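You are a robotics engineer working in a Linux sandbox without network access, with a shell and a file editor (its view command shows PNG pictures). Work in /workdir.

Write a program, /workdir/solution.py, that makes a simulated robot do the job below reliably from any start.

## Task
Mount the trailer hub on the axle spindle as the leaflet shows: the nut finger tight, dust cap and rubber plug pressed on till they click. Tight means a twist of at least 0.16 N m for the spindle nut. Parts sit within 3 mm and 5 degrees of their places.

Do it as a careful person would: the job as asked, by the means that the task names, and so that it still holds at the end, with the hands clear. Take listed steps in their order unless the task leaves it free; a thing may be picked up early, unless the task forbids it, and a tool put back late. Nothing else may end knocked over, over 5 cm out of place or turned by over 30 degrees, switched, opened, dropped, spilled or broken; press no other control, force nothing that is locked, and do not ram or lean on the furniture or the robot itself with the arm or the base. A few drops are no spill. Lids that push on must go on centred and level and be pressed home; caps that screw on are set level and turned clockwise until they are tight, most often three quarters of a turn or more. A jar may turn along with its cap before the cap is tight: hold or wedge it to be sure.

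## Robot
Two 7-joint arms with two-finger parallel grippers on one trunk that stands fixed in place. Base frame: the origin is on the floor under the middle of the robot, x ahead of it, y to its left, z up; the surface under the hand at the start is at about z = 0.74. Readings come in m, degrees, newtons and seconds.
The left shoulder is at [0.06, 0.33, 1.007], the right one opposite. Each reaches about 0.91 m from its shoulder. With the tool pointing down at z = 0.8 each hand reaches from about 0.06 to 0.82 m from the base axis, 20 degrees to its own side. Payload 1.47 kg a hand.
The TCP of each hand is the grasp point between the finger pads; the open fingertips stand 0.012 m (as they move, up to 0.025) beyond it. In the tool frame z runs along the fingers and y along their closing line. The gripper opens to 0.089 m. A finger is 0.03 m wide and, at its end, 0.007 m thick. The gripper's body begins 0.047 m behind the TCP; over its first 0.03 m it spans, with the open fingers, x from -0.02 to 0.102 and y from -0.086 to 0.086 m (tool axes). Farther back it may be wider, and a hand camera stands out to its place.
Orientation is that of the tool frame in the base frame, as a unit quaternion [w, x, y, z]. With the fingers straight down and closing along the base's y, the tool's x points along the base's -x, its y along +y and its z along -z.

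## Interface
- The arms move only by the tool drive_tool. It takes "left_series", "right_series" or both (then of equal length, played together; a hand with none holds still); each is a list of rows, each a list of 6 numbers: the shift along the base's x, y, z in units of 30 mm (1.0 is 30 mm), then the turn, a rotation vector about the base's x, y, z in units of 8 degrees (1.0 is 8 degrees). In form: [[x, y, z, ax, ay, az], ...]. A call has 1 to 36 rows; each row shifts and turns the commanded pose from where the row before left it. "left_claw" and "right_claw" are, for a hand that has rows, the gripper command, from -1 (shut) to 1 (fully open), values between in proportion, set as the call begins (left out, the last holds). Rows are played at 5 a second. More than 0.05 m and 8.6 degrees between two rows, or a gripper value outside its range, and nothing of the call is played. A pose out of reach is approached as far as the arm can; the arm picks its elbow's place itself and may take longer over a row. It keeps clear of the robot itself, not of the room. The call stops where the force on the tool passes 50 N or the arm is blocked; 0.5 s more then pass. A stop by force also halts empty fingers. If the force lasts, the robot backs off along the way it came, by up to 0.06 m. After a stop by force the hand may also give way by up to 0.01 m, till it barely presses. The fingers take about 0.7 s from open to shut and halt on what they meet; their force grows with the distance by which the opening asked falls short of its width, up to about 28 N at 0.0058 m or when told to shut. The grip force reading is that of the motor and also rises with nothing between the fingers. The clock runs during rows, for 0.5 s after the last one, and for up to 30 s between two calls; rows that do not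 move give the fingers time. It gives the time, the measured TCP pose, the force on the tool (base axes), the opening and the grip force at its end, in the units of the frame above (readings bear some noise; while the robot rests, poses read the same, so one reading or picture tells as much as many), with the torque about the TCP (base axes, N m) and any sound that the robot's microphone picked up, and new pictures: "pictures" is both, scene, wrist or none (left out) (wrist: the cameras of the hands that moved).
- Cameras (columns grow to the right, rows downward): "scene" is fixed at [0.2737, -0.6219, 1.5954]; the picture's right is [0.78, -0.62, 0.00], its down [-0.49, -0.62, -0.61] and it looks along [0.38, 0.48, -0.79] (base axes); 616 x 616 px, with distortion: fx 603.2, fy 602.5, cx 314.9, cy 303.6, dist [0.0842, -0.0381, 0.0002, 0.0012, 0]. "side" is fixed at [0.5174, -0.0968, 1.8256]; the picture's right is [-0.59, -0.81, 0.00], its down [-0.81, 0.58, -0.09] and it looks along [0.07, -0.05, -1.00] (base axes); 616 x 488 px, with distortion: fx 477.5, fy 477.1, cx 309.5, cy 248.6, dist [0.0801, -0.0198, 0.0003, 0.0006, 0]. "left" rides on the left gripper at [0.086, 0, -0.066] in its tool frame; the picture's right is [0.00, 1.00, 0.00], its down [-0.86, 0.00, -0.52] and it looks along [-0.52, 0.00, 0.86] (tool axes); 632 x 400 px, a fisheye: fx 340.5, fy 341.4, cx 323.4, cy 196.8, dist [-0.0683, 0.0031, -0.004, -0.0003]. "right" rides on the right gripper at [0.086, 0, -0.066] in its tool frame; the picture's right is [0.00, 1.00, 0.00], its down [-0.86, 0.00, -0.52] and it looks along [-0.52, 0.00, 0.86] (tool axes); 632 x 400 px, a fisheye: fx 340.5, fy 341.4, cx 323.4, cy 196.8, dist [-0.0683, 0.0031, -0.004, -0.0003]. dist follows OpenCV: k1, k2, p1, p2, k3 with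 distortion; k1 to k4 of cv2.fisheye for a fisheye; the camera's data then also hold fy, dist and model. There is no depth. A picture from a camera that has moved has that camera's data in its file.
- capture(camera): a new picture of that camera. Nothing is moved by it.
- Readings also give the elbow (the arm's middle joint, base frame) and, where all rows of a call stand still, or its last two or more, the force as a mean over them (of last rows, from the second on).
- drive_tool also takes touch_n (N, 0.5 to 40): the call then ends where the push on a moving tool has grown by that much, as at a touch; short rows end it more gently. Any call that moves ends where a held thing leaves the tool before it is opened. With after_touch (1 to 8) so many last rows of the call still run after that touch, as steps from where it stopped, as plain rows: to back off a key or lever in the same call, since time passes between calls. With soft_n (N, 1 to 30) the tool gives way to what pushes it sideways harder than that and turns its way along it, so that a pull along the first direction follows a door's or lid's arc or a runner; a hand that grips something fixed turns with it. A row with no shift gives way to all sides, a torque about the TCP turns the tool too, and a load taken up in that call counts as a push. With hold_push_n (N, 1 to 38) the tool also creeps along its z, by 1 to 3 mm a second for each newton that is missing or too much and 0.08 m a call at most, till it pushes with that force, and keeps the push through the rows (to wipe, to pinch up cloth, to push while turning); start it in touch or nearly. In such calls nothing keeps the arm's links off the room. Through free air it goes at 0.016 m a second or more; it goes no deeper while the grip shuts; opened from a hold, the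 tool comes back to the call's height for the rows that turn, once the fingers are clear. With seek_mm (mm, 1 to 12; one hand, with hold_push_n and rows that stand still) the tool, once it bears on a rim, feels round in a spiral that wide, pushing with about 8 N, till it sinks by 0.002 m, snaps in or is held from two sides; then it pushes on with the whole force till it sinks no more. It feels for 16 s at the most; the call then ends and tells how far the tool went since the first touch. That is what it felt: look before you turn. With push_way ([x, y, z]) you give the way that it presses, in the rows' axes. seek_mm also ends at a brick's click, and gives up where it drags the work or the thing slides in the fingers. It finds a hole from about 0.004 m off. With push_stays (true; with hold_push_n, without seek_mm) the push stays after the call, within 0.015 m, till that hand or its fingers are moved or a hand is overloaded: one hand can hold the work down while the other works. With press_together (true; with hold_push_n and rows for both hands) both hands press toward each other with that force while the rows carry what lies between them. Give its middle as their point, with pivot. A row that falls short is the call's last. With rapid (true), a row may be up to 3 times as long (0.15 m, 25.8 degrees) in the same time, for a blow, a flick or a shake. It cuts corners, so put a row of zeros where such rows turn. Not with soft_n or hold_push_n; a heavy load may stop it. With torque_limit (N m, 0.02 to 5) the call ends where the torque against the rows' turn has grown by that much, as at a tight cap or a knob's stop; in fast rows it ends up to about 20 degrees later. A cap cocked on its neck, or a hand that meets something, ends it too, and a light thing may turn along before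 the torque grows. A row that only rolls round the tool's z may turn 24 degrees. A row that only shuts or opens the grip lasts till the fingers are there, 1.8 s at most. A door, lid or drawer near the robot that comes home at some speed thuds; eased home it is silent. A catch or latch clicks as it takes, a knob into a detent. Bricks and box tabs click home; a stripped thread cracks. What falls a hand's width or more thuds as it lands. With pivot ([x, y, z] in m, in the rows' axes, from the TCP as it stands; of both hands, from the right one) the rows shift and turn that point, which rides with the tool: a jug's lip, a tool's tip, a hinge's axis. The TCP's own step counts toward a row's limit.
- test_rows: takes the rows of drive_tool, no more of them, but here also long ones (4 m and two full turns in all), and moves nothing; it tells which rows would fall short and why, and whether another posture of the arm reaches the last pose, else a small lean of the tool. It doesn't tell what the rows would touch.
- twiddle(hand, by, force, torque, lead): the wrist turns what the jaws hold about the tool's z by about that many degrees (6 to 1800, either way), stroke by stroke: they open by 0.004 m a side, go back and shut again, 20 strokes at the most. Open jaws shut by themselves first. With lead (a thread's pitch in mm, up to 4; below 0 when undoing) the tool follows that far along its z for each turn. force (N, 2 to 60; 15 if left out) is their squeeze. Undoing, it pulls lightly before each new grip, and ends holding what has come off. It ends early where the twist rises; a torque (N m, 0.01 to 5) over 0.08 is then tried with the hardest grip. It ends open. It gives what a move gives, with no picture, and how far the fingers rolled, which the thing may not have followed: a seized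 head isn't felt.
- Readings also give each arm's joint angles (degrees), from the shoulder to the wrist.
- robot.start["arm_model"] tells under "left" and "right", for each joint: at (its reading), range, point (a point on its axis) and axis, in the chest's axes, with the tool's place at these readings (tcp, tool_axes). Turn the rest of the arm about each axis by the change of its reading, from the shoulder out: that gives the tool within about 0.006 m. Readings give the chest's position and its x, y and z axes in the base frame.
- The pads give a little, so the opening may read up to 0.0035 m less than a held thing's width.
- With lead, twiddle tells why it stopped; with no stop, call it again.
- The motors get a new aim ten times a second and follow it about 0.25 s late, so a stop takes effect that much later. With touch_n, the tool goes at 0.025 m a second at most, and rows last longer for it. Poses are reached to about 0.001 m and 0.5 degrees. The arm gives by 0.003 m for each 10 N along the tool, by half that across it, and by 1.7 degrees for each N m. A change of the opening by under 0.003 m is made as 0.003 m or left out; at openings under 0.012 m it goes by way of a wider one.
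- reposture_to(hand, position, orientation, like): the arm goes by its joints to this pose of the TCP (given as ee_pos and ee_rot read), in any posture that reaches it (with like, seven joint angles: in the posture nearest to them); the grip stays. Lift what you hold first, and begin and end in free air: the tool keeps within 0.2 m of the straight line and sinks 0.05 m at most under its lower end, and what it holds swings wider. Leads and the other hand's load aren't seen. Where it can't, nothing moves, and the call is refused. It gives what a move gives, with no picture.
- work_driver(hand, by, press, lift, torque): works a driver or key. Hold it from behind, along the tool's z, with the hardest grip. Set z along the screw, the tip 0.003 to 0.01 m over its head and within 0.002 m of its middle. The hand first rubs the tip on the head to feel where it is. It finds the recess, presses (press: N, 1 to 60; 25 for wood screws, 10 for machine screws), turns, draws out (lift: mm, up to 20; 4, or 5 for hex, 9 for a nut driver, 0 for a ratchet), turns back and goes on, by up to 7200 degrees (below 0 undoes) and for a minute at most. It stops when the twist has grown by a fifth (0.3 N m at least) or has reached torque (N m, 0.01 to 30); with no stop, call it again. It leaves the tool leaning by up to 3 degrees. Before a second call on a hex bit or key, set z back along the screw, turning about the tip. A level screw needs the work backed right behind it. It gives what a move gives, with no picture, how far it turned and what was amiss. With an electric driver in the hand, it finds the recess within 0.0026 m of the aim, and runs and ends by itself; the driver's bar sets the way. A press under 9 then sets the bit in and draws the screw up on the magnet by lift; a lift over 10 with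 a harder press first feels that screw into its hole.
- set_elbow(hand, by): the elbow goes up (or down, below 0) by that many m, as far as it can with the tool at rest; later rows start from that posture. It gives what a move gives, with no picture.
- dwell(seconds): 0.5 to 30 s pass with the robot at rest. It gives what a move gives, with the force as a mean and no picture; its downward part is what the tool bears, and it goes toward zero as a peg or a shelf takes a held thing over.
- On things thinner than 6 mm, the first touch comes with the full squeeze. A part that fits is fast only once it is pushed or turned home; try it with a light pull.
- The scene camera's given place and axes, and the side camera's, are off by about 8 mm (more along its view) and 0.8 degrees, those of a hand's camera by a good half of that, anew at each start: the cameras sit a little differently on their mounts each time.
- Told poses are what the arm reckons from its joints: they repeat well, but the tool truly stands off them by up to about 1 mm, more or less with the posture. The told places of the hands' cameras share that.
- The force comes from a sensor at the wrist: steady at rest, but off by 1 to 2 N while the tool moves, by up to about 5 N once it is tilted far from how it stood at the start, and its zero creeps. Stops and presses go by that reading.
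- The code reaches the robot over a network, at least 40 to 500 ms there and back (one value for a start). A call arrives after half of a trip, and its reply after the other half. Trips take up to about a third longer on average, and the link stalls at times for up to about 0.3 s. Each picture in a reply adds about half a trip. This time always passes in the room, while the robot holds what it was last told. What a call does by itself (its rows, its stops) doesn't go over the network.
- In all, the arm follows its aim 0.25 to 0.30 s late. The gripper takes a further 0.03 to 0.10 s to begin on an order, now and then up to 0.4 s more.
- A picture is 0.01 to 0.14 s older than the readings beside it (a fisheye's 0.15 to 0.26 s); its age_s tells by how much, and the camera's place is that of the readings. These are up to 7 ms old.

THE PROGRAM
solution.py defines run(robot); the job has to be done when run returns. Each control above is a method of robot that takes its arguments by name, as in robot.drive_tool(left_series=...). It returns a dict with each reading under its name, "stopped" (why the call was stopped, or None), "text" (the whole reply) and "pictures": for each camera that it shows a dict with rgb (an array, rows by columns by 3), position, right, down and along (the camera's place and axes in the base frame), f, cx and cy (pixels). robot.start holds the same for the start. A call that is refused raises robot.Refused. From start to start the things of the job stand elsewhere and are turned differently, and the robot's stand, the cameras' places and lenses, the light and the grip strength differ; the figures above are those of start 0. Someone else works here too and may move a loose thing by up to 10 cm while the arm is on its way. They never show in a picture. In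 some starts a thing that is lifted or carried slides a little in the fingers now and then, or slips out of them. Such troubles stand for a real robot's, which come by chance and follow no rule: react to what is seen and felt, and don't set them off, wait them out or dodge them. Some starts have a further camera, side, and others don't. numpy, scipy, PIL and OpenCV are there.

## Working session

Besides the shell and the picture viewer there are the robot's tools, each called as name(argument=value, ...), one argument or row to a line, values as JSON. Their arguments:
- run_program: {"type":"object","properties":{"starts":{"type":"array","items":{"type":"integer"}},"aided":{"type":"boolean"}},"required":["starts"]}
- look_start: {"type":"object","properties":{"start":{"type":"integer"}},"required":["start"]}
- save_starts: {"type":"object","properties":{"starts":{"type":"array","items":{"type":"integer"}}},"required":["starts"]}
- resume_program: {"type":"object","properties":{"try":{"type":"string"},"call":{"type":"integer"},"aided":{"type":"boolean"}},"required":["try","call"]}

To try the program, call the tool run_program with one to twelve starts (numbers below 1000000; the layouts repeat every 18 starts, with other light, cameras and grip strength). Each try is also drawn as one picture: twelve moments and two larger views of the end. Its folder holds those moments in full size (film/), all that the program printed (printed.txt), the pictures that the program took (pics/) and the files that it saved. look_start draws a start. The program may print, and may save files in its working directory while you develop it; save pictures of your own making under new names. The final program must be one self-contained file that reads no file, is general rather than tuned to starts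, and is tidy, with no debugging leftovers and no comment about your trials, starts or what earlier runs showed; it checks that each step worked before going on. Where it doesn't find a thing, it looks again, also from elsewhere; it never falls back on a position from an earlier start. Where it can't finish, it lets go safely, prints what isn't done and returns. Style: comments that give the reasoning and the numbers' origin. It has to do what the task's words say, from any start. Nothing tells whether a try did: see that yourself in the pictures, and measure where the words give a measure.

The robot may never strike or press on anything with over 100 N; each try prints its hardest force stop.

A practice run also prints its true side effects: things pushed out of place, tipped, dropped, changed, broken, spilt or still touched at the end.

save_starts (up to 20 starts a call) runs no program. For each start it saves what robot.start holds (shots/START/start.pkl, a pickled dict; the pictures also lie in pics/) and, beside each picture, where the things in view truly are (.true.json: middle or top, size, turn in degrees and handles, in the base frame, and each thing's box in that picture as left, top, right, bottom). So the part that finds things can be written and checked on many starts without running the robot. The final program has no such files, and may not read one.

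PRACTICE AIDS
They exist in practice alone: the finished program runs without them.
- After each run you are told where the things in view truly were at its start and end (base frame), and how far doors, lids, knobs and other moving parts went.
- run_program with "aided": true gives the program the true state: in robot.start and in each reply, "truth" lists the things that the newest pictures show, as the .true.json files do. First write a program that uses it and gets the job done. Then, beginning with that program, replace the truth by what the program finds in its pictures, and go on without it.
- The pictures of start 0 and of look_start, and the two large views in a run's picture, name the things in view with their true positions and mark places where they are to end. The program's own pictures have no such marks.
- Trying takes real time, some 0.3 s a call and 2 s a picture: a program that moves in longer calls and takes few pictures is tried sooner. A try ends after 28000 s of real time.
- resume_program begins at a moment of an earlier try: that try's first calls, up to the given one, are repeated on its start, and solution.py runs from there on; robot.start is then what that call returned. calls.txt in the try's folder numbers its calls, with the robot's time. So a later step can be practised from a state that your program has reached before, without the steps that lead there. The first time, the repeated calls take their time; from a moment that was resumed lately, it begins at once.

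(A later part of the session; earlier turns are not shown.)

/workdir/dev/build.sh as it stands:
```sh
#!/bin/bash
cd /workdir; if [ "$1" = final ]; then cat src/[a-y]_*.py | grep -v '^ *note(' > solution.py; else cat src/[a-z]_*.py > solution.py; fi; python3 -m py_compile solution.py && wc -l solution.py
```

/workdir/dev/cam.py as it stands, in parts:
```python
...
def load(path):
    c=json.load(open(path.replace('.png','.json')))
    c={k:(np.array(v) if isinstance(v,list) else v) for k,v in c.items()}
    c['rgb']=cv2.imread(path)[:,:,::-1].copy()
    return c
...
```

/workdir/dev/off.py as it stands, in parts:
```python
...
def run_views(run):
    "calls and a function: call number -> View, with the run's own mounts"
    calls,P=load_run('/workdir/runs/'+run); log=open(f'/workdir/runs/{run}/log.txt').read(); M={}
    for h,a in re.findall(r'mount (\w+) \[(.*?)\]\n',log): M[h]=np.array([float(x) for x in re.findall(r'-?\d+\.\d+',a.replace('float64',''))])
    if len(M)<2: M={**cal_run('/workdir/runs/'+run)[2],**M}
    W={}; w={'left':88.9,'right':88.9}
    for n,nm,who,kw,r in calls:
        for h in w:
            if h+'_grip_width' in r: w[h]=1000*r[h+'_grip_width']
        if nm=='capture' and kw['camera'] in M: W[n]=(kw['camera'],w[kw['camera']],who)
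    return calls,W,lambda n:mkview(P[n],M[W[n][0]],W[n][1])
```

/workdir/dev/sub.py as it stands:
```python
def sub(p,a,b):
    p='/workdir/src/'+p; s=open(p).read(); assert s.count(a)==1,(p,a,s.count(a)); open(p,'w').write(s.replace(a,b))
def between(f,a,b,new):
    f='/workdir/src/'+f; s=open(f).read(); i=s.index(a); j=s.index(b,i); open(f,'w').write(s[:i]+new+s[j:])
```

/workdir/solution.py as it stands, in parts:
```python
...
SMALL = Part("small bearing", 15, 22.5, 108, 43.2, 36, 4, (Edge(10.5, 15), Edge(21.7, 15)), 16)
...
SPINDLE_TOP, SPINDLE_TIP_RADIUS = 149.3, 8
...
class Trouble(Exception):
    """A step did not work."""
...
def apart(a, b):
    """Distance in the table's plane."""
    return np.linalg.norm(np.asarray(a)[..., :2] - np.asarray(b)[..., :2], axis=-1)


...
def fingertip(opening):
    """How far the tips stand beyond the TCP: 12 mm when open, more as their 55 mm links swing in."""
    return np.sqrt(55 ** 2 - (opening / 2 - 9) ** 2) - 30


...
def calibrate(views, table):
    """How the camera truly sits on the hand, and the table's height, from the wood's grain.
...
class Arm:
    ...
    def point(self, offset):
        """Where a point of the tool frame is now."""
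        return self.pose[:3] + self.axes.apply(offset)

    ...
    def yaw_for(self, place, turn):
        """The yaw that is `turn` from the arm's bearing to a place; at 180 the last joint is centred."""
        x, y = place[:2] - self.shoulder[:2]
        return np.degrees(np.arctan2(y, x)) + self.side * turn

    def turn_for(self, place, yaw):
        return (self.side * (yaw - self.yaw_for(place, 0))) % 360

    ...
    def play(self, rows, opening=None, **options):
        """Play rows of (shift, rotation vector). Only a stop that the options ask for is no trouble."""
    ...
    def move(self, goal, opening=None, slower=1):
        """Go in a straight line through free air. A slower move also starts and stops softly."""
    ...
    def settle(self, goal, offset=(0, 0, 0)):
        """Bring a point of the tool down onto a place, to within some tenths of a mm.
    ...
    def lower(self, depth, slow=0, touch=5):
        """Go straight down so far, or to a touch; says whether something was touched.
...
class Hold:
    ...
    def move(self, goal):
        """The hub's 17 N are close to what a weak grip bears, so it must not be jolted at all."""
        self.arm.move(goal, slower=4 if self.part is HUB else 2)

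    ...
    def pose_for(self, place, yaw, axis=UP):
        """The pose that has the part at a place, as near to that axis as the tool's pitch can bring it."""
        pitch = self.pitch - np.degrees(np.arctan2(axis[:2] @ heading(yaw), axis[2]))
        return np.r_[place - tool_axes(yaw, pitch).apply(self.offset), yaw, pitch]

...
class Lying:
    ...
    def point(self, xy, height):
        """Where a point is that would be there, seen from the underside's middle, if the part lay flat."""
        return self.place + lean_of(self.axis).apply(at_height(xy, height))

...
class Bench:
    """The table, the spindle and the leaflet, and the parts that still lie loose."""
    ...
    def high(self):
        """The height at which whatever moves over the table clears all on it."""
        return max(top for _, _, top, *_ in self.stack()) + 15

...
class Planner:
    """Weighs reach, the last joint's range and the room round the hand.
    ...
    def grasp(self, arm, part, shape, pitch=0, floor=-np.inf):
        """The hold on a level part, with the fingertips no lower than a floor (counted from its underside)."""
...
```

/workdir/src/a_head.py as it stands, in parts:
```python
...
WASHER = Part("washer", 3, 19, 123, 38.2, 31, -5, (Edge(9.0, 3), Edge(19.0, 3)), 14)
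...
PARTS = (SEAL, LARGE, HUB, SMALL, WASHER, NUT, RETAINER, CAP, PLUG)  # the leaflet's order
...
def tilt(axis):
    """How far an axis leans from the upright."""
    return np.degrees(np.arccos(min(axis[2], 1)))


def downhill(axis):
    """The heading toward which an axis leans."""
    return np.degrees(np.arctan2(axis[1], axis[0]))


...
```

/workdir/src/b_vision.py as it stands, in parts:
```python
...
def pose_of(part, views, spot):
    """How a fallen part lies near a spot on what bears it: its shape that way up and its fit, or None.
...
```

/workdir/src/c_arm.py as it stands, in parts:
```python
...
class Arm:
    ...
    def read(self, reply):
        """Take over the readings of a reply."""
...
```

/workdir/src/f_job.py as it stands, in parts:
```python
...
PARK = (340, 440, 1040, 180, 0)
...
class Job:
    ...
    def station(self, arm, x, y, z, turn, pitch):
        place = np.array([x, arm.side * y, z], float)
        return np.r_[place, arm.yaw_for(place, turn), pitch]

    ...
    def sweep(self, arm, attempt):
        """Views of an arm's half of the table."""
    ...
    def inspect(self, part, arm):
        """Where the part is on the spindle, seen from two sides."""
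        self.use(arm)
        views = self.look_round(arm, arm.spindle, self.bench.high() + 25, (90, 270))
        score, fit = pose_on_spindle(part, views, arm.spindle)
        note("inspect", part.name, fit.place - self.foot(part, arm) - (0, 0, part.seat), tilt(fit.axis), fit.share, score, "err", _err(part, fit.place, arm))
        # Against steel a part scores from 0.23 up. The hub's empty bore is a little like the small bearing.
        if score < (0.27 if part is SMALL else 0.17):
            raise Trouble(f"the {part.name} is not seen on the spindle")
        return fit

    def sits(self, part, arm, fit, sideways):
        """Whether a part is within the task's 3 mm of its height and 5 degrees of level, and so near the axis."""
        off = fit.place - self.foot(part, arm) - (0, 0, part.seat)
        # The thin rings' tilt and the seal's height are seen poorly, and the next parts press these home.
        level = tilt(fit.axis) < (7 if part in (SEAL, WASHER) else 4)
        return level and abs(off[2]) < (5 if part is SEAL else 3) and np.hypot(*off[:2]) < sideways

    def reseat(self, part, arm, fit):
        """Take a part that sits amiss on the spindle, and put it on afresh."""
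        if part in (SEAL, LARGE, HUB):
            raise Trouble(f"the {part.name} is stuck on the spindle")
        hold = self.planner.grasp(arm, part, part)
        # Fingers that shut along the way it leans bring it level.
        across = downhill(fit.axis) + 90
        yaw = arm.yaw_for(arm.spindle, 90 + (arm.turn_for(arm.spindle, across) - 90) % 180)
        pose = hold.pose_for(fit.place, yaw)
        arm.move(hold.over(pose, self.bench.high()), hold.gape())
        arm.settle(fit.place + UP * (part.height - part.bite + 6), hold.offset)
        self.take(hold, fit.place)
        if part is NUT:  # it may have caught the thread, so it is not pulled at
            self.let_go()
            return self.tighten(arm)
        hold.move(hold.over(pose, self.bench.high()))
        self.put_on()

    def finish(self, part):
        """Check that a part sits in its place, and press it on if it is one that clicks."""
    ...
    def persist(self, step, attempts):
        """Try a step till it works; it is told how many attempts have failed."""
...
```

```bash
cd /workdir; python3 - <<'E'
import re,glob,numpy as np,pickle
np.set_printoptions(precision=2,suppress=True,linewidth=200)
R=[]
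for d in sorted(glob.glob('runs/04[5-7]_*')):
    L=open(d+'/log.txt').read().split('\n'); O={'left':[],'right':[]}; first=False
    for l in L:
        m=re.match(r'\d+ choose (.*?) (left|right) ',l)
        if m: arm=m.group(2); first=True
        m=re.match(r'\d+ traced .* err \[(.*?)\] t',l)
        if m: tr=np.array(m.group(1).split(),float)
        m=re.match(r'\d+ held (.*?) [\d.]+ [\d.]+ \[(.*?)\] ([\d.]+) err \[(.*?)\] t(\d+)',l)
        if m and first:
            first=False; O[arm].append(np.r_[np.array(m.group(2).split(),float)[:2],np.array(m.group(4).split(),float)[:2],tr[:2]])
    for h in ('right','left'):
        if len(O[h])>2: R.append(np.median(O[h],0)); print(d[-3:],h[0],'held off, held err, traced err',R[-1],len(O[h]))
print(np.corrcoef(np.array(R).T))
c=pickle.load(open('runs/047_start222/calls.pkl','rb'))
print([ (t['name'],t['centre']) for x in c if x[1]=='capture' for t in x[4].get('truth',[])][:8])
E
```

```text
206 r held off, held err, traced err [ 0.2  -1.02  0.5  -0.3   0.45 -0.55] 6
207 r held off, held err, traced err [ 0.09 -0.48  1.1  -0.5   0.8  -1.25] 4
207 l held off, held err, traced err [-0.59  0.2  -0.3  -0.3   0.3  -0.15] 4
208 r held off, held err, traced err [-0.09 -0.29 -1.3  -0.1  -1.2   0.3 ] 7
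209 r held off, held err, traced err [-0.49  1.1   0.9   1.15  0.55  0.05] 4
209 l held off, held err, traced err [-1.38  0.26 -1.    0.    0.25  0.1 ] 4
210 r held off, held err, traced err [ 0.14  0.82 -0.9   1.15 -1.4   1.1 ] 8
211 r held off, held err, traced err [ 0.75  0.47  0.4   0.4  -0.7  -0.3 ] 3
211 l held off, held err, traced err [-1.13  0.   -0.9   0.6   0.5   0.6 ] 5
212 r held off, held err, traced err [ 0.12 -0.18 -1.4  -0.2  -1.7  -0.4 ] 5
212 l held off, held err, traced err [-0.95 -0.17  0.1  -0.2   0.5  -0.6 ] 3
213 r held off, held err, traced err [-0.69  0.96 -1.9   0.9  -0.6   0.9 ] 5
213 l held off, held err, traced err [0.02 0.51 0.1  0.5  0.4  0.6 ] 3
214 r held off, held err, traced err [ 0.09 -1.02 -1.5  -2.05 -1.4  -1.75] 8
215 r held off, held err, traced err [0.34 0.85 0.85 0.95 0.   1.2 ] 8
216 r held off, held err, traced err [-0.36  0.27  0.4   0.7   1.05  0.7 ] 6
217 r held off, held err, traced err [ 0.24  0.83 -0.05  0.55 -0.5   0.2 ] 4
217 l held off, held err, traced err [-0.34  0.39 -0.65  0.   -0.25 -0.15] 4
218 r held off, held err, traced err [-1.18  1.11 -1.6   0.9   0.1   1.2 ] 5
218 l held off, held err, traced err [-0.47  0.08 -0.8   0.5   0.    0.5 ] 3
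219 r held off, held err, traced err [-0.42  1.36 -0.1   1.5   0.4   1.4 ] 3
219 l held off, held err, traced err [0.12 0.22 0.8  0.4  0.8  0.3 ] 5
228 r held off, held err, traced err [ 0.4   0.81 -0.35  0.05 -0.7   0.05] 8
246 r held off, held err, traced err [-0.26 -0.56 -1.55 -0.5  -0.8  -0.6 ] 8
220 r held off, held err, traced err [-1.05 -1.21 -0.45 -1.05  1.05 -1.5 ] 4
220 l held off, held err, traced err [-0.03 -0.32 -0.35 -0.25 -0.15 -0.35] 4
221 r held off, held err, traced err [-0.61  1.06 -0.05  1.45  0.05  1.15] 6
223 r held off, held err, traced err [-0.66 -0.26 -0.7  -1.5  -0.3  -2.  ] 7
224 r held off, held err, traced err [-0.62 -0.32 -1.05 -0.05 -0.5   0.2 ] 6
225 r held off, held err, traced err [-0.38  0.1  -0.8   0.6  -0.8   0.2 ] 3
225 l held off, held err, traced err [-0.61  0.02 -0.3   0.4   0.1   0.2 ] 5
226 r held off, held err, traced err [0.17 0.89 0.7  1.1  1.2  1.3 ] 7
227 r held off, held err, traced err [-0.46  1.12  0.45  0.65  0.5  -0.1 ] 4
227 l held off, held err, traced err [-0.33  0.23 -0.15  0.1  -0.1  -0.15] 4
[[ 1.    0.04  0.37  0.01 -0.32 -0.01]
 [ 0.04  1.    0.2   0.83  0.1   0.75]
 [ 0.37  0.2   1.    0.27  0.65  0.06]
 [ 0.01  0.83  0.27  1.    0.22  0.92]
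 [-0.32  0.1   0.65  0.22  1.    0.12]
 [-0.01  0.75  0.06  0.92  0.12  1.  ]]
[('grease seal', [0.573, -0.379, 0.744]), ('large bearing', [0.462, 0.308, 0.748]), ('trailer hub', [0.452, 0.003, 0.778]), ('small bearing', [0.677, -0.34, 0.747]), ('thrust washer', [0.691, -0.168, 0.762]), ('nut retainer', [0.579, -0.264, 0.745]), ('spindle nut', [0.417, 0.133, 0.747]), ('dust cap', [0.497, -0.469, 0.76])]
```

```bash
cd /workdir; python3 - <<'E'
import re,glob,numpy as np,pickle
np.set_printoptions(precision=2,suppress=True,linewidth=200)
R=[]
for d in sorted(glob.glob('runs/04[5-7]_*')):
    L=open(d+'/log.txt').read().split('\n'); O={'left':[],'right':[]}; first=False; S={}
    c=pickle.load(open(d+'/calls.pkl','rb'))
    T=[t for x in c if x[1]=='capture' for t in x[4].get('truth',[]) if 'spindle' in t['name'] and 'nut' not in t['name']]
    if not T: print(d,set(t['name'] for x in c if x[1]=='capture' for t in x[4].get('truth',[]))); continue
    t=1000*np.array(T[0]['centre'])[:2]
    for l in L:
        m=re.match(r'\d+ spindle (\w+) \[(.*?)\] \[(.*?)\] \[(.*?)\] \[(.*?)\]',l)
        if m: S[m.group(1)]=np.array(m.group(3).split(),float)[:2]
        m=re.match(r'\d+ choose (.*?) (left|right) ',l)
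        if m: arm=m.group(2); first=True
        m=re.match(r'\d+ held (.*?) [\d.]+ [\d.]+ \[(.*?)\] ([\d.]+) err \[(.*?)\] t(\d+)',l)
        if m and first:
            first=False; O[arm].append(np.r_[np.array(m.group(2).split(),float)[:2],np.array(m.group(4).split(),float)[:2]])
    for h,s in (('right',-1),('left',1)):
        if len(O[h])>2 and h in S:
            b=t-(60,330*s); b/=np.linalg.norm(b); # turn 180: tool x = +b, tool y = -perp(b)
            e=S[h]-t; R.append(np.r_[np.median(O[h],0),e@b,e@(b[1],-b[0])]); print(d[-3:],h[0],R[-1])
print(np.corrcoef(np.array(R).T)); R=np.array(R); print('sd err-spindle', (R[:,2:4]-R[:,4:6]).std(0),(R[:,2:4]-R[:,4:6]).mean(0),'if offset ignored',(R[:,2:4]-R[:,:2]-R[:,4:6]).std(0))
E
```

```text
runs/045_start206 {'large bearing', 'trailer hub', 'washer rest', 'leaflet', 'nut retainer', 'grease seal', 'thrust washer', 'small bearing', 'dust cap', 'spindle nut', 'grease plug'}
runs/045_start207 {'large bearing', 'trailer hub', 'washer rest', 'leaflet', 'nut retainer', 'grease seal', 'thrust washer', 'small bearing', 'dust cap', 'spindle nut', 'grease plug'}
runs/045_start208 {'large bearing', 'trailer hub', 'washer rest', 'leaflet', 'nut retainer', 'grease seal', 'thrust washer', 'small bearing', 'dust cap', 'spindle nut', 'grease plug'}
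runs/045_start209 {'large bearing', 'trailer hub', 'washer rest', 'leaflet', 'nut retainer', 'grease seal', 'thrust washer', 'small bearing', 'dust cap', 'spindle nut', 'grease plug'}
runs/045_start210 {'large bearing', 'trailer hub', 'washer rest', 'leaflet', 'nut retainer', 'grease seal', 'thrust washer', 'small bearing', 'dust cap', 'spindle nut', 'grease plug'}
runs/045_start211 {'large bearing', 'trailer hub', 'washer rest', 'leaflet', 'nut retainer', 'grease seal', 'thrust washer', 'small bearing', 'dust cap', 'spindle nut', 'grease plug'}
runs/045_start212 {'large bearing', 'trailer hub', 'washer rest', 'leaflet', 'nut retainer', 'grease seal', 'thrust washer', 'small bearing', 'dust cap', 'spindle nut', 'grease plug'}
runs/045_start213 {'large bearing', 'trailer hub', 'washer rest', 'leaflet', 'nut retainer', 'grease seal', 'thrust washer', 'small bearing', 'dust cap', 'spindle nut', 'grease plug'}
runs/045_start214 {'large bearing', 'trailer hub', 'washer rest', 'leaflet', 'nut retainer', 'grease seal', 'thrust washer', 'small bearing', 'dust cap', 'spindle nut', 'grease plug'}
runs/045_start215 {'large bearing', 'trailer hub', 'washer rest', 'leaflet', 'nut retainer', 'grease seal', 'thrust washer', 'small bearing', 'dust cap', 'spindle nut', 'grease plug'}
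runs/046_start216 {'large bearing', 'trailer hub', 'washer rest', 'leaflet', 'nut retainer', 'grease seal', 'thrust washer', 'small bearing', 'dust cap', 'spindle nut', 'grease plug'}
runs/046_start217 {'large bearing', 'trailer hub', 'washer rest', 'leaflet', 'nut retainer', 'grease seal', 'thrust washer', 'small bearing', 'dust cap', 'spindle nut', 'grease plug'}
runs/046_start218 {'large bearing', 'trailer hub', 'washer rest', 'leaflet', 'nut retainer', 'grease seal', 'thrust washer', 'small bearing', 'dust cap', 'spindle nut', 'grease plug'}
runs/046_start219 {'large bearing', 'trailer hub', 'washer rest', 'leaflet', 'nut retainer', 'grease seal', 'thrust washer', 'small bearing', 'dust cap', 'spindle nut', 'grease plug'}
runs/046_start228 {'large bearing', 'trailer hub', 'washer rest', 'leaflet', 'nut retainer', 'grease seal', 'thrust washer', 'small bearing', 'dust cap', 'spindle nut', 'grease plug'}
runs/046_start246 {'large bearing', 'trailer hub', 'washer rest', 'leaflet', 'nut retainer', 'grease seal', 'thrust washer', 'small bearing', 'dust cap', 'spindle nut', 'grease plug'}
runs/047_start220 {'large bearing', 'trailer hub', 'washer rest', 'leaflet', 'nut retainer', 'grease seal', 'thrust washer', 'small bearing', 'dust cap', 'spindle nut', 'grease plug'}
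runs/047_start221 {'large bearing', 'trailer hub', 'washer rest', 'leaflet', 'nut retainer', 'grease seal', 'thrust washer', 'small bearing', 'dust cap', 'spindle nut', 'grease plug'}
runs/047_start222 {'large bearing', 'trailer hub', 'washer rest', 'leaflet', 'nut retainer', 'grease seal', 'thrust washer', 'small bearing', 'dust cap', 'spindle nut', 'grease plug'}
runs/047_start223 {'large bearing', 'trailer hub', 'washer rest', 'leaflet', 'nut retainer', 'grease seal', 'thrust washer', 'small bearing', 'dust cap', 'spindle nut', 'grease plug'}
runs/047_start224 {'large bearing', 'trailer hub', 'washer rest', 'leaflet', 'nut retainer', 'grease seal', 'thrust washer', 'small bearing', 'dust cap', 'spindle nut', 'grease plug'}
runs/047_start225 {'large bearing', 'trailer hub', 'washer rest', 'leaflet', 'nut retainer', 'grease seal', 'thrust washer', 'small bearing', 'dust cap', 'spindle nut', 'grease plug'}
runs/047_start226 {'large bearing', 'trailer hub', 'washer rest', 'leaflet', 'nut retainer', 'grease seal', 'thrust washer', 'small bearing', 'dust cap', 'spindle nut', 'grease plug'}
runs/047_start227 {'large bearing', 'trailer hub', 'washer rest', 'leaflet', 'nut retainer', 'grease seal', 'thrust washer', 'small bearing', 'dust cap', 'spindle nut', 'grease plug'}
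nan
numpy/lib/_function_base_impl.py:571: RuntimeWarning: Mean of empty slice.
  avg = a.mean(axis, **keepdims_kw)
numpy/_core/_methods.py:136: RuntimeWarning: invalid value encountered in divide
  ret = um.true_divide(
numpy/lib/_function_base_impl.py:3057: RuntimeWarning: Degrees of freedom <= 0 for slice
  c = cov(x, y, rowvar, dtype=dtype)
numpy/lib/_function_base_impl.py:2914: RuntimeWarning: divide by zero encountered in divide
  c *= np.true_divide(1, fact)
numpy/lib/_function_base_impl.py:2914: RuntimeWarning: invalid value encountered in multiply
  c *= np.true_divide(1, fact)
Traceback (most recent call last):
  File "<stdin>", line 22, in <module>
IndexError: too many indices for array: array is 1-dimensional, but 2 were indexed
```

```bash
cd /workdir; python3 - <<'E'
import re,glob,numpy as np,pickle
np.set_printoptions(precision=2,suppress=True,linewidth=200)
R=[]
for d in sorted(glob.glob('runs/04[5-7]_*')):
    L=open(d+'/log.txt').read().split('\n'); O={'left':[],'right':[]}; first=False; S={}
    c=pickle.load(open(d+'/calls.pkl','rb'))
    T={t['name']:t['centre'] for x in c if x[1]=='capture' for t in x[4].get('truth',[])}
    t=1000*np.mean([T[k] for k in ('large bearing','small bearing','grease seal','trailer hub')],0)[:2]
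    for l in L:
        m=re.match(r'\d+ spindle (\w+) \[(.*?)\] \[(.*?)\] \[(.*?)\] \[(.*?)\]',l)
        if m: S[m.group(1)]=np.array(m.group(3).split(),float)[:2]
        m=re.match(r'\d+ choose (.*?) (left|right) ',l)
        if m: arm=m.group(2); first=True
        m=re.match(r'\d+ held (.*?) [\d.]+ [\d.]+ \[(.*?)\] ([\d.]+) err \[(.*?)\] t(\d+)',l)
        if m and first:
            first=False; O[arm].append(np.r_[np.array(m.group(2).split(),float)[:2],np.array(m.group(4).split(),float)[:2]])
    for h,s in (('right',-1),('left',1)):
        if len(O[h])>2 and h in S:
            b=t-(60,330*s); b/=np.linalg.norm(b) # turn 180: tool x = +b, tool y = -perp(b)
            e=S[h]-t; R.append(np.r_[np.median(O[h],0),e@b,e@(b[1],-b[0])]); print(d[-3:],h[0],R[-1])
print(np.corrcoef(np.array(R).T)); R=np.array(R); print('sd err-spindle', (R[:,2:4]-R[:,4:6]).std(0),(R[:,2:4]-R[:,4:6]).mean(0),'if offset ignored',(R[:,2:4]-R[:,:2]-R[:,4:6]).std(0))
E
```

```text
206 r [ 0.2  -1.02  0.5  -0.3   0.17 -0.16]
207 r [ 0.09 -0.48  1.1  -0.5   0.89 -0.55]
207 l [-0.59  0.2  -0.3  -0.3  -0.09 -0.37]
208 r [-0.09 -0.29 -1.3  -0.1  -0.91 -0.44]
209 r [-0.49  1.1   0.9   1.15  0.32  0.64]
209 l [-1.38  0.26 -1.    0.   -0.83  0.44]
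210 r [ 0.14  0.82 -0.9   1.15 -0.93  1.2 ]
211 r [ 0.75  0.47  0.4   0.4   0.1  -0.25]
211 l [-1.13  0.   -0.9   0.6  -0.25  0.36]
212 r [ 0.12 -0.18 -1.4  -0.2  -1.35 -0.34]
212 l [-0.95 -0.17  0.1  -0.2   0.12 -0.42]
213 r [-0.69  0.96 -1.9   0.9  -1.11  1.24]
213 l [0.02 0.51 0.1  0.5  0.29 0.39]
214 r [ 0.09 -1.02 -1.5  -2.05 -1.48 -1.94]
215 r [0.34 0.85 0.85 0.95 0.81 0.8 ]
216 r [-0.36  0.27  0.4   0.7   1.71  0.69]
217 r [ 0.24  0.83 -0.05  0.55  0.39  0.34]
217 l [-0.34  0.39 -0.65  0.   -0.22  0.28]
218 r [-1.18  1.11 -1.6   0.9  -1.56  1.12]
218 l [-0.47  0.08 -0.8   0.5  -0.39  0.94]
219 r [-0.42  1.36 -0.1   1.5   0.1   1.13]
219 l [0.12 0.22 0.8  0.4  0.17 0.48]
228 r [ 0.4   0.81 -0.35  0.05 -0.51  0.16]
246 r [-0.26 -0.56 -1.55 -0.5  -1.09 -0.75]
220 r [-1.05 -1.21 -0.45 -1.05  0.47 -1.27]
220 l [-0.03 -0.32 -0.35 -0.25 -0.04 -0.59]
221 r [-0.61  1.06 -0.05  1.45  0.43  1.47]
223 r [-0.66 -0.26 -0.7  -1.5  -1.23 -1.8 ]
224 r [-0.62 -0.32 -1.05 -0.05 -0.9  -0.08]
225 r [-0.38  0.1  -0.8   0.6  -1.52  0.65]
225 l [-0.61  0.02 -0.3   0.4  -0.43  1.11]
226 r [0.17 0.89 0.7  1.1  1.22 1.21]
227 r [-0.46  1.12  0.45  0.65  0.82  0.64]
227 l [-0.33  0.23 -0.15  0.1   0.11 -0.04]
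[[ 1.    0.04  0.37  0.01  0.21 -0.08]
 [ 0.04  1.    0.2   0.83  0.21  0.78]
 [ 0.37  0.2   1.    0.27  0.85  0.17]
 [ 0.01  0.83  0.27  1.    0.32  0.94]
 [ 0.21  0.21  0.85  0.32  1.    0.23]
 [-0.08  0.78  0.17  0.94  0.23  1.  ]]
sd err-spindle [0.44 0.28] [-0.15  0.04] if offset ignored [0.56 0.72]
```

```bash
cd /workdir; cat > /tmp/t1.py <<'E'
def note(*a): print('   ',*a)
exec(open('/workdir/dev/off.py').read())
calls,W,get=run_views('047_start222')
log=open('/workdir/runs/047_start222/log.txt').read()
sp={h:np.array(a.split(),float) for h,a in re.findall(r'spindle (\w+) \[.*?\] \[(.*?)\]',log)}
ins=[n for n in W if 'inspect' in W[n][2]]
for a,b in zip(ins[::2],ins[1::2]):
    if a<150: continue
    vs=[get(a),get(b)]; foot=sp[W[a][0]]
    t=time.time(); p=pose_of(WASHER,vs,foot+(0,0,WASHER.seat+4))
    print(a,b,W[a][0],p and (p[1].place-foot,tilt(p[1].axis),downhill(p[1].axis),p[1].share),round(time.time()-t,1))
    if a>450: break
E
python3 /tmp/t1.py 2>&1 | cut -c1-330
```

```text
    pose washer [611.17 -30.52 867.34] [(True, 0.27, array([606.35, -22.31, 875.04]), 1, 0.6), (True, 0.29, array([616.42, -38.29, 876.54]), 11, 0.52), (True, 0.39, array([615.46, -37.15, 877.46]), 48, 0.38)]
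177 179 right (array([ -4.82,   8.21, 134.7 ]), np.float64(0.6199046769509898), np.float64(172.53694885187633), np.float64(0.6)) 3.6
    pose washer [611.17 -30.52 867.34] [(True, 0.36, array([610.79, -30.58, 883.93]), 17, 0.74), (True, 0.35, array([610.83, -30.6 , 884.01]), 17, 0.73), (True, 0.31, array([606.07, -22.66, 875.34]), 2, 0.51)]
207 209 right (array([ -0.38,  -0.06, 143.59]), np.float64(16.58242734747199), np.float64(21.490548470096005), np.float64(0.7416666666666667)) 3.4
    pose washer [611.17 -30.52 867.34] [(True, 0.38, array([610.7 , -30.57, 883.88]), 17, 0.75), (True, 0.35, array([610.68, -30.63, 883.91]), 18, 0.73), (True, 0.33, array([606.07, -23.39, 876.09]), 4, 0.55)]
293 295 right (array([ -0.47,  -0.05, 143.54]), np.float64(17.217076935297815), np.float64(19.996943137803687), np.float64(0.7541666666666667)) 3.6
    pose washer [611.17 -30.52 867.34] [(True, 0.35, array([610.84, -30.5 , 883.82]), 17, 0.73), (True, 0.36, array([610.85, -30.61, 884.  ]), 17, 0.71), (True, 0.29, array([605.86, -22.62, 875.07]), 3, 0.56)]
366 368 right (array([ -0.33,   0.02, 143.48]), np.float64(16.827858186813774), np.float64(20.80573063584757), np.float64(0.7333333333333333)) 3.4
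    pose washer [611.17 -30.52 867.34] [(True, 0.36, array([610.74, -30.58, 883.85]), 16, 0.75), (True, 0.36, array([610.79, -30.71, 883.87]), 17, 0.7), (True, 0.27, array([605.62, -22.62, 875.13]), 1, 0.59)]
452 454 right (array([ -0.43,  -0.06, 143.51]), np.float64(16.399688882828027), np.float64(19.690751871833232), np.float64(0.7458333333333333)) 3.4
```

```bash
cd /workdir; nproc; cat > /tmp/t2.py <<'E'
def note(*a): pass
exec(open('/workdir/dev/off.py').read())
run=sys.argv[1]
calls,W,get=run_views(run)
log=open(f'/workdir/runs/{run}/log.txt').read()
sp={h:np.array(a.split(),float) for h,a in re.findall(r'spindle (\w+) \[.*?\] \[(.*?)\]',log)}
ins=[n for n in W if 'inspect' in W[n][2]]
last={m[1]:int(m[0]) for m in re.findall(r'(\d+) inspect (.*?) \[',log)}
for prev,part in zip(PARTS[2:],PARTS[3:]):
    if prev.name not in last: continue
    b=last[prev.name]; a=ins[ins.index(b)-1]
    vs=[get(a),get(b)]; foot=sp[W[a][0]]
    p=pose_of(part,vs,foot+(0,0,part.seat+4))
    if p: print(run[-3:],part.name,p[0] is part,p[1].place-foot-(0,0,part.seat),round(tilt(p[1].axis)),round(p[1].share,2))
E
ls runs | grep -E '^04[5-7]_' | head -16 | OMP_NUM_THREADS=1 timeout 560 xargs -P 4 -n 1 python3 /tmp/t2.py 2>&1 | sort -k2,3 | cut -c1-200
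```

```text
2
left [ 0.05  1.76 -5.71  0.19  0.09 -0.04] 740.3139746009468
right [ 0.48 -1.96 -7.34 -0.13 -0.03  0.03] 739.0575170088916
right [ 1.3   1.19  1.43 -0.34 -0.33  0.14] 740.2749532702278
right [ 2.25 -0.24 -9.79 -0.32  0.12 -0.13] 739.1933310708775
right [ 3.52  3.11 -7.76  0.19  0.23  0.09] 739.692569182918
left [-0.78  2.33 -1.78 -0.16 -0.01  0.28] 740.0610636310815
left [-0.81  1.23 -4.91  0.08 -0.13  0.46] 740.135053962216
left [-3.1  -0.52 -1.9  -0.48  0.46 -0.42] 740.063014376218
right [-3.46  1.13 -5.92  0.27 -0.02  0.44] 739.4041611957791
left [-3.77  0.05 -1.49 -0.46 -0.12  0.23] 739.4997850603627
206 nut True [  2.36 -10.71  17.96] 33 0.53
208 nut True [-1.55 14.77 23.65] 50 0.42
212 nut True [  5.08 -16.18  23.4 ] 47 0.4
213 nut True [ 4.51 -3.55 15.79] 50 0.53
214 nut True [ -0.09 -16.29  23.83] 49 0.41
215 nut True [  4.67 -18.36  20.89] 30 0.42
216 nut True [-7.95 13.77 22.82] 51 0.44
217 nut True [ 4.08 -3.41 15.81] 48 0.45
218 nut True [ 11.8  -22.01  20.06] 13 0.52
228 nut True [ 0.11 -9.77 23.73] 48 0.41
246 nut True [ 5.87 -7.31 20.52] 48 0.46
212 small bearing False [ 1.5   2.02 11.47] 46 0.41
206 washer True [ 4.16 -8.72 12.48] 0 0.62
207 washer True [ 6.02  6.24 12.05] 7 0.61
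208 washer True [ 4.17 -8.16 12.01] 6 0.59
209 washer True [-4.93  8.21 12.16] 2 0.55
210 washer True [ 1.57 -9.07 12.65] 6 0.56
211 washer True [ 6.03 -7.36 13.71] 22 0.52
212 washer True [ 4.11 -7.81 12.48] 1 0.52
213 washer True [-5.32 -8.03 11.77] 4 0.62
214 washer True [  3.08 -11.91  21.21] 48 0.41
215 washer True [-2.29  9.   12.12] 3 0.63
216 washer True [-3.63  8.04 11.54] 2 0.64
217 washer True [-4.74  8.8  17.74] 48 0.39
218 washer True [-4.21  7.63 12.25] 2 0.6
219 washer True [ 3.51  7.05 13.75] 34 0.5
228 washer True [ 2.35 -9.33 12.35] 1 0.65
246 washer True [ 2.18 -8.84 11.59] 3 0.61
```

```bash
cd /workdir; cp -r src src_v8; cat > /tmp/e.py <<'E'
import sys; sys.path.insert(0,'dev')
from sub import *
sub('f_job.py','''        # Against steel a part scores from 0.23 up. The hub's empty bore is a little like the small bearing.
        if score < (0.27 if part is SMALL else 0.17):
            raise Trouble(f"the {part.name} is not seen on the spindle")
        return fit
''','''        # Against steel a part scores from 0.23 up. The hub's empty bore is a little like the small bearing.
        if score >= (0.27 if part is SMALL else 0.17):
            return fit
        # It may hang cocked further up. Then it is still round the spindle, unlike chance likenesses.
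        shape, fit = pose_of(part, views, arm.spindle + (0, 0, part.seat + 4)) or (None, None)
        if shape is not part or fit.share < 0.55 or apart(fit.place, arm.spindle) > 3 or tilt(fit.axis) < 8:
            raise Trouble(f"the {part.name} is not seen on the spindle")
        note("cocked", fit.place - arm.spindle, tilt(fit.axis), fit.share)
        return fit
''')
sub('f_job.py','''        hold = self.planner.grasp(arm, part, part)
        # Fingers that shut along the way it leans bring it level.
        across = downhill(fit.axis) + 90
        yaw = arm.yaw_for(arm.spindle, 90 + (arm.turn_for(arm.spindle, across) - 90) % 180)
        pose = hold.pose_for(fit.place, yaw)
''','''        # Fingers that shut along the way it leans bring it level.
        across = downhill(fit.axis) + 90
        yaw = arm.yaw_for(arm.spindle, 90 + (arm.turn_for(arm.spindle, across) - 90) % 180)
        if part is WASHER:  # too thin to be levelled by a grip
            return self.push_down(part, arm, yaw)
        hold = self.planner.grasp(arm, part, part)
        pose = hold.pose_for(fit.place, yaw)
''')
sub('f_job.py','''    def reseat(self, part, arm, fit):
''','''    def push_down(self, part, arm, yaw):
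        """Ease a ring down with a fingertip on either side of the spindle; the one on its high side frees it."""
        opening = 2 * SPINDLE_TIP_RADIUS + 8
        arm.move(np.r_[arm.spindle[:2], self.bench.high() + 25, yaw, 0], opening)
        arm.settle(arm.spindle + (0, 0, SPINDLE_TOP + 10), (0, 0, fingertip(opening)))
        depth = SPINDLE_TOP + 10 - part.seat - part.height - 2
        arm.lower(depth, slow=depth, touch=10)
        note("pushed", arm.point((0, 0, fingertip(opening))) - arm.spindle, arm.force)

    def reseat(self, part, arm, fit):
''')
E
python3 /tmp/e.py; dev/build.sh; cat >> solution.py <<'E'
def _exp(robot):
    job = Job(robot)
    job.arms[0].play([[0, 0, 10, 0, 0, 0]] * 6)
    for arm in job.arms: arm.move(job.station(arm, *PARK))
    views, heights = [], []
    for arm in job.arms:
        own = job.sweep(arm, 0)
        arm.mount, height = calibrate(own, 740.0); views += own; heights.append(height)
    Bench.find_spindle = lambda s, v: (setattr(s, "spindle", np.array([610.75, -30.25, 739.79])), setattr(s, "plate_yaw", 0.0), s.mounted.extend(PARTS[:4]))
    job.bench = Bench(views, np.mean(heights)); job.planner = Planner(job.bench, job.arms)
    job.arms[0].spindle = np.array([611.17, -30.52, 740.34])
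    job.bench.loose.pop(WASHER, None)
    job.persist(lambda k: job.finish(WASHER), 2)
E
grep -n -E "^20[0-9] " runs/047_start222/calls.txt | cut -c1-150; grep spindle runs/047_start222/log.txt | head -2
```

```text
1803 solution.py
200:200 380.7 s capture
201:201 381.7 s drive_tool
202:202 383.6 s drive_tool
203:203 383.7 s capture
204:204 385.2 s drive_tool
205:205 386.8 s drive_tool
206:206 390.2 s drive_tool
207:207 390.4 s capture
208:208 396.3 s drive_tool
209:209 396.4 s capture
49 spindle left [610.75 -30.25 739.79] [609.27 -31.04 739.24] [-0.62 -0.47 -0.29] [0.15 0.24 0.15] 0.67
67 spindle right [610.75 -30.25 739.79] [611.17 -30.52 740.34] [-0.36  0.38  0.23] [0.08 0.1  0.06] 0.75
```

resume_program(
  try="047_start222",
  call=205,
  aided=true,
)

```text
start 222: the program ran to its end; ended at 501 s after 54 calls; force stops 0; side effects: none; picture: runs/048_start222/film.png
truly, at the start (base frame, m): grease seal middle [0.573, -0.379, 0.744], turned -168.0 degrees; large bearing middle [0.462, 0.308, 0.748], turned -103.0 degrees; trailer hub middle [0.452, 0.003, 0.778], turned -109.0 degrees; small bearing middle [0.677, -0.34, 0.747], turned 50.0 degrees; thrust washer middle [0.691, -0.168, 0.762], turned -86.0 degrees; nut retainer middle [0.579, -0.264, 0.745], turned -109.0 degrees; spindle nut middle [0.417, 0.133, 0.747], turned 89.0 degrees; dust cap middle [0.497, -0.469, 0.76], turned -39.0 degrees; grease plug middle [0.577, 0.237, 0.746], turned -179.0 degrees
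truly, at the end (base frame, m): grease seal middle [0.61, -0.03, 0.789], turned -149.0 degrees; large bearing middle [0.61, -0.03, 0.802], turned -135.0 degrees; trailer hub middle [0.61, -0.03, 0.824], turned -87.0 degrees; small bearing middle [0.61, -0.03, 0.855], turned 78.0 degrees; thrust washer middle [0.609, -0.03, 0.864], turned -73.0 degrees; nut retainer middle [0.579, -0.264, 0.745], turned -109.0 degrees; spindle nut middle [0.417, 0.133, 0.747], turned 89.0 degrees; dust cap middle [0.497, -0.469, 0.76], turned -39.0 degrees; grease plug middle [0.577, 0.237, 0.746], turned -179.0 degrees; washer rest middle [0.691, -0.168, 0.75], turned -86.0 degrees; leaflet middle [0.854, -0.022, 0.873], turned -93.0 degrees
54 calls; []
```

```bash
cd /workdir; sed -E 's/np.float64//g; s/  +/ /g' runs/048_start222/log.txt | cut -c1-220 | tail -20
```

```text
36 seen rubber plug True [576.5 236.5 740.75] 0.77
36 seen nut True [416.5 131.5 740.75] 0.72
36 seen dust cap True [ 498.5 -470.5 740.75] 0.71
36 seen nut retainer True [ 579.5 -264.5 740.75] 0.64
37 ease right [34.8, -48.7, -38.2, 134.3, -27.9, 88.1, 30.3]
38 eased [-20.8, -34.8, -0.5, 136.1, -0.4, 78.9, 0.5]
42 inspect washer [-2.96 0.92 0.27] 4.53 0.46 0.12582473 err [ 1.2 -1.4 19.9] t17
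42 pose washer [611.17 -30.52 867.34] [(True, 0.35, array([610.9 , -30.84, 884.22]), 18, 0.67), (True, 0.36, array([610.77, -30.84, 884.06]), 17, 0.66), (True, 0.28, array([605.86, -23.23, 875.17]), 3, 0.57)]
42 cocked [ -0.27 -0.32 143.88] 17.60 0.67
48 pushed [ 0.49 0.45 126.24] [-1.4 0.3 -0.6]
53 inspect washer [-0.12 0.01 1.03] 2.21 0.55 0.22474451 err [ 1.4 -1.6 -1.9] t0
END grease seal [610 -30 789] t0; large bearing [610 -30 802] t0; trailer hub [610 -30 824] t0; small bearing [610 -30 855] t0; thrust washer [609 -30 864] t0; nut retainer [ 579 -264 745] t0; spindle nut [417 133 747] t
```

```bash
cd /workdir; cat > /tmp/t3.py <<'E'
def note(*a): pass
exec(open('/workdir/dev/off.py').read())
run=sys.argv[1]
log=open(f'/workdir/runs/{run}/log.txt').read()
sp={h:np.array(a.split(),float) for h,a in re.findall(r'spindle (\w+) \[.*?\] \[(.*?)\]',log)}
todo=[(int(m[0]),m[1],float(m[2]),m[3]) for m in re.findall(r'(\d+) inspect (.*?) \[.*?\] [\d.]+ [\d.]+ ([-\d.]+) err (.*)',log)]
todo=[t for t in todo if t[2]<0.3]
if todo and '222' not in run:
  calls,W,get=run_views(run)
  ins=[n for n in W if 'inspect' in W[n][2]]
  for b,name,score,err in todo:
    part=[p for p in PARTS if p.name==name][0]; a=ins[ins.index(b)-1]
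    vs=[get(a),get(b)]; foot=sp[W[a][0]]
    p=pose_of(part,vs,foot+(0,0,part.seat+4))
    print(run[-3:],part.name,round(score,2),err,'->',p and (p[0] is part,p[1].place-foot-(0,0,part.seat),round(tilt(p[1].axis)),round(float(p[1].share),2)))
E
ls runs | grep -E '^04[5-7]_' | OMP_NUM_THREADS=1 timeout 560 xargs -P 2 -n 1 python3 /tmp/t3.py 2>&1 | grep -- '->' | sort -k2,3 | cut -c1-200; grep -h "inspect washer" runs/04[5-7]_*/log.txt | grep -v t17 | awk '{for(i=1;i<=NF;i++) if($i=="err") printf "%.2f ", $(i-1)}'
```

```text
206 large bearing 0.3 [ 0.2 -0.6  0.1] t0 -> None
208 large bearing 0.3 [-0.2  0.9  0.7] t0 -> (True, array([ 0.41, -0.41,  0.41]), 2, 0.5)
221 large bearing 0.3 [-1.   0.3 -1.1] t0 -> None
223 large bearing 0.3 [ 2.1 -0.8  0. ] t0 -> None
224 large bearing 0.3 [ 1.2  1.  -0.8] t0 -> None
228 nut 0.15 [ 3.   3.4 -5.6] t0 -> (True, array([-0.95,  1.43,  5.34]), 4, 0.66)
207 nut 0.25 [-0.3  0.7 -1.7] t0 -> None
225 nut 0.25 [ 1.4  0.9 -0.7] t0 -> None
226 nut 0.25 [ 1.7 -0.6 -0.9] t0 -> None
213 nut 0.26 [-1.6 -1.2 -1.6] t0 -> None
206 nut 0.27 [-0.4 -0.6 -0.6] t0 -> None
208 nut 0.27 [ 0.3 -1.6 -0. ] t0 -> (True, array([-9.08, 14.44, 25.23]), 50, 0.44)
218 nut 0.27 [ 1.1 -0.  -0.4] t0 -> (True, array([1.97, 1.29, 4.2 ]), 4, 0.72)
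210 nut 0.28 [ 1.4  1.2 -0.3] t0 -> None
214 nut 0.28 [ 1.4 -1.1 -0.9] t0 -> (True, array([-0.38,  3.28,  3.89]), 0, 0.69)
228 nut 0.28 [-1.  -1.2  0. ] t0 -> (True, array([-1.39,  3.01,  4.4 ]), 3, 0.68)
209 nut 0.29 [ 0.1 -0.3 -0.6] t0 -> (True, array([1.07, 2.09, 4.49]), 4, 0.67)
217 nut 0.29 [-0.3 -0.2 -1.2] t0 -> (True, array([0.7 , 2.18, 3.99]), 4, 0.72)
224 nut 0.29 [ 0.9  1.4 -1.7] t0 -> (True, array([-1.09,  1.73,  4.84]), 3, 0.67)
223 nut 0.3 [-1.2  0.8  0.4] t0 -> (True, array([-1.47,  1.47,  4.09]), 3, 0.67)
208 washer 0.23 [-0.7  1.5 -1.1] t0 -> (True, array([ 4.11, -7.83, 13.1 ]), 7, 0.43)
213 washer 0.25 [ 1.7  1.  -1.3] t0 -> (True, array([ 5.75, -7.54, 12.27]), 4, 0.45)
224 washer 0.26 [-0.3  0.  -0.7] t0 -> (True, array([-3.4 ,  7.87, 12.34]), 1, 0.56)
227 washer 0.27 [-1.2  0.8 -1.7] t0 -> None
216 washer 0.28 [-0.8  1.3 -0.9] t0 -> (True, array([-3.35,  7.93, 11.14]), 2, 0.63)
220 washer 0.28 [-1.7 -0.3 -0.8] t0 -> (True, array([ 4.26, -8.37, 13.3 ]), 13, 0.45)
221 washer 0.28 [-1.2  0.7 -1.5] t0 -> None
226 washer 0.28 [ 1.3 -1.2 -1.9] t0 -> None
207 washer 0.29 [-1.  -1.8 -1.1] t0 -> None
217 washer 0.29 [-0.7  0.8 -1.9] t0 -> None
219 washer 0.29 [-1.7  0.9 -1.5] t0 -> (True, array([-4.16,  6.55, 13.26]), 3, 0.63)
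212 washer 0.3 [-0.6  0.7  0.9] t0 -> None
0.31 0.29 0.23 0.30 0.37 0.33 0.30 0.25 0.34 0.32 0.28 0.29 0.30 0.29 0.32 0.35 0.28 0.28 0.34 0.26 0.31 0.28 0.27 
```

```bash
cd /workdir; cat > /tmp/e.py <<'E'
import sys; sys.path.insert(0,'dev')
from sub import *
sub('f_job.py','''        # Against steel a part scores from 0.23 up. The hub's empty bore is a little like the small bearing.
        if score >= (0.27 if part is SMALL else 0.17):
            return fit
        # It may hang cocked further up. Then it is still round the spindle, unlike chance likenesses.
        shape, fit = pose_of(part, views, arm.spindle + (0, 0, part.seat + 4)) or (None, None)
        if shape is not part or fit.share < 0.55 or apart(fit.place, arm.spindle) > 3 or tilt(fit.axis) < 8:
            raise Trouble(f"the {part.name} is not seen on the spindle")
        note("cocked", fit.place - arm.spindle, tilt(fit.axis), fit.share)
        return fit
''','''        if score < 0.3:  # it may hang cocked further up: unlike a chance likeness, that is round the spindle
            shape, cocked = pose_of(part, views, arm.spindle + (0, 0, part.seat + 4)) or (None, None)
            if shape is part and cocked.share > 0.55 and apart(cocked.place, arm.spindle) < 3 and tilt(cocked.axis) > 8:
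                note("cocked", cocked.place - arm.spindle, tilt(cocked.axis), cocked.share)
                return cocked
        # Against steel a part scores from 0.23 up. The hub's empty bore is a little like the small bearing.
        if score < (0.27 if part is SMALL else 0.17):
            raise Trouble(f"the {part.name} is not seen on the spindle")
        return fit
''')
E
python3 /tmp/e.py; dev/build.sh final; awk 'length>120' solution.py | head; cp solution.py dev/final_v8.py; dev/build.sh
```

```text
1725 solution.py
1803 solution.py
```

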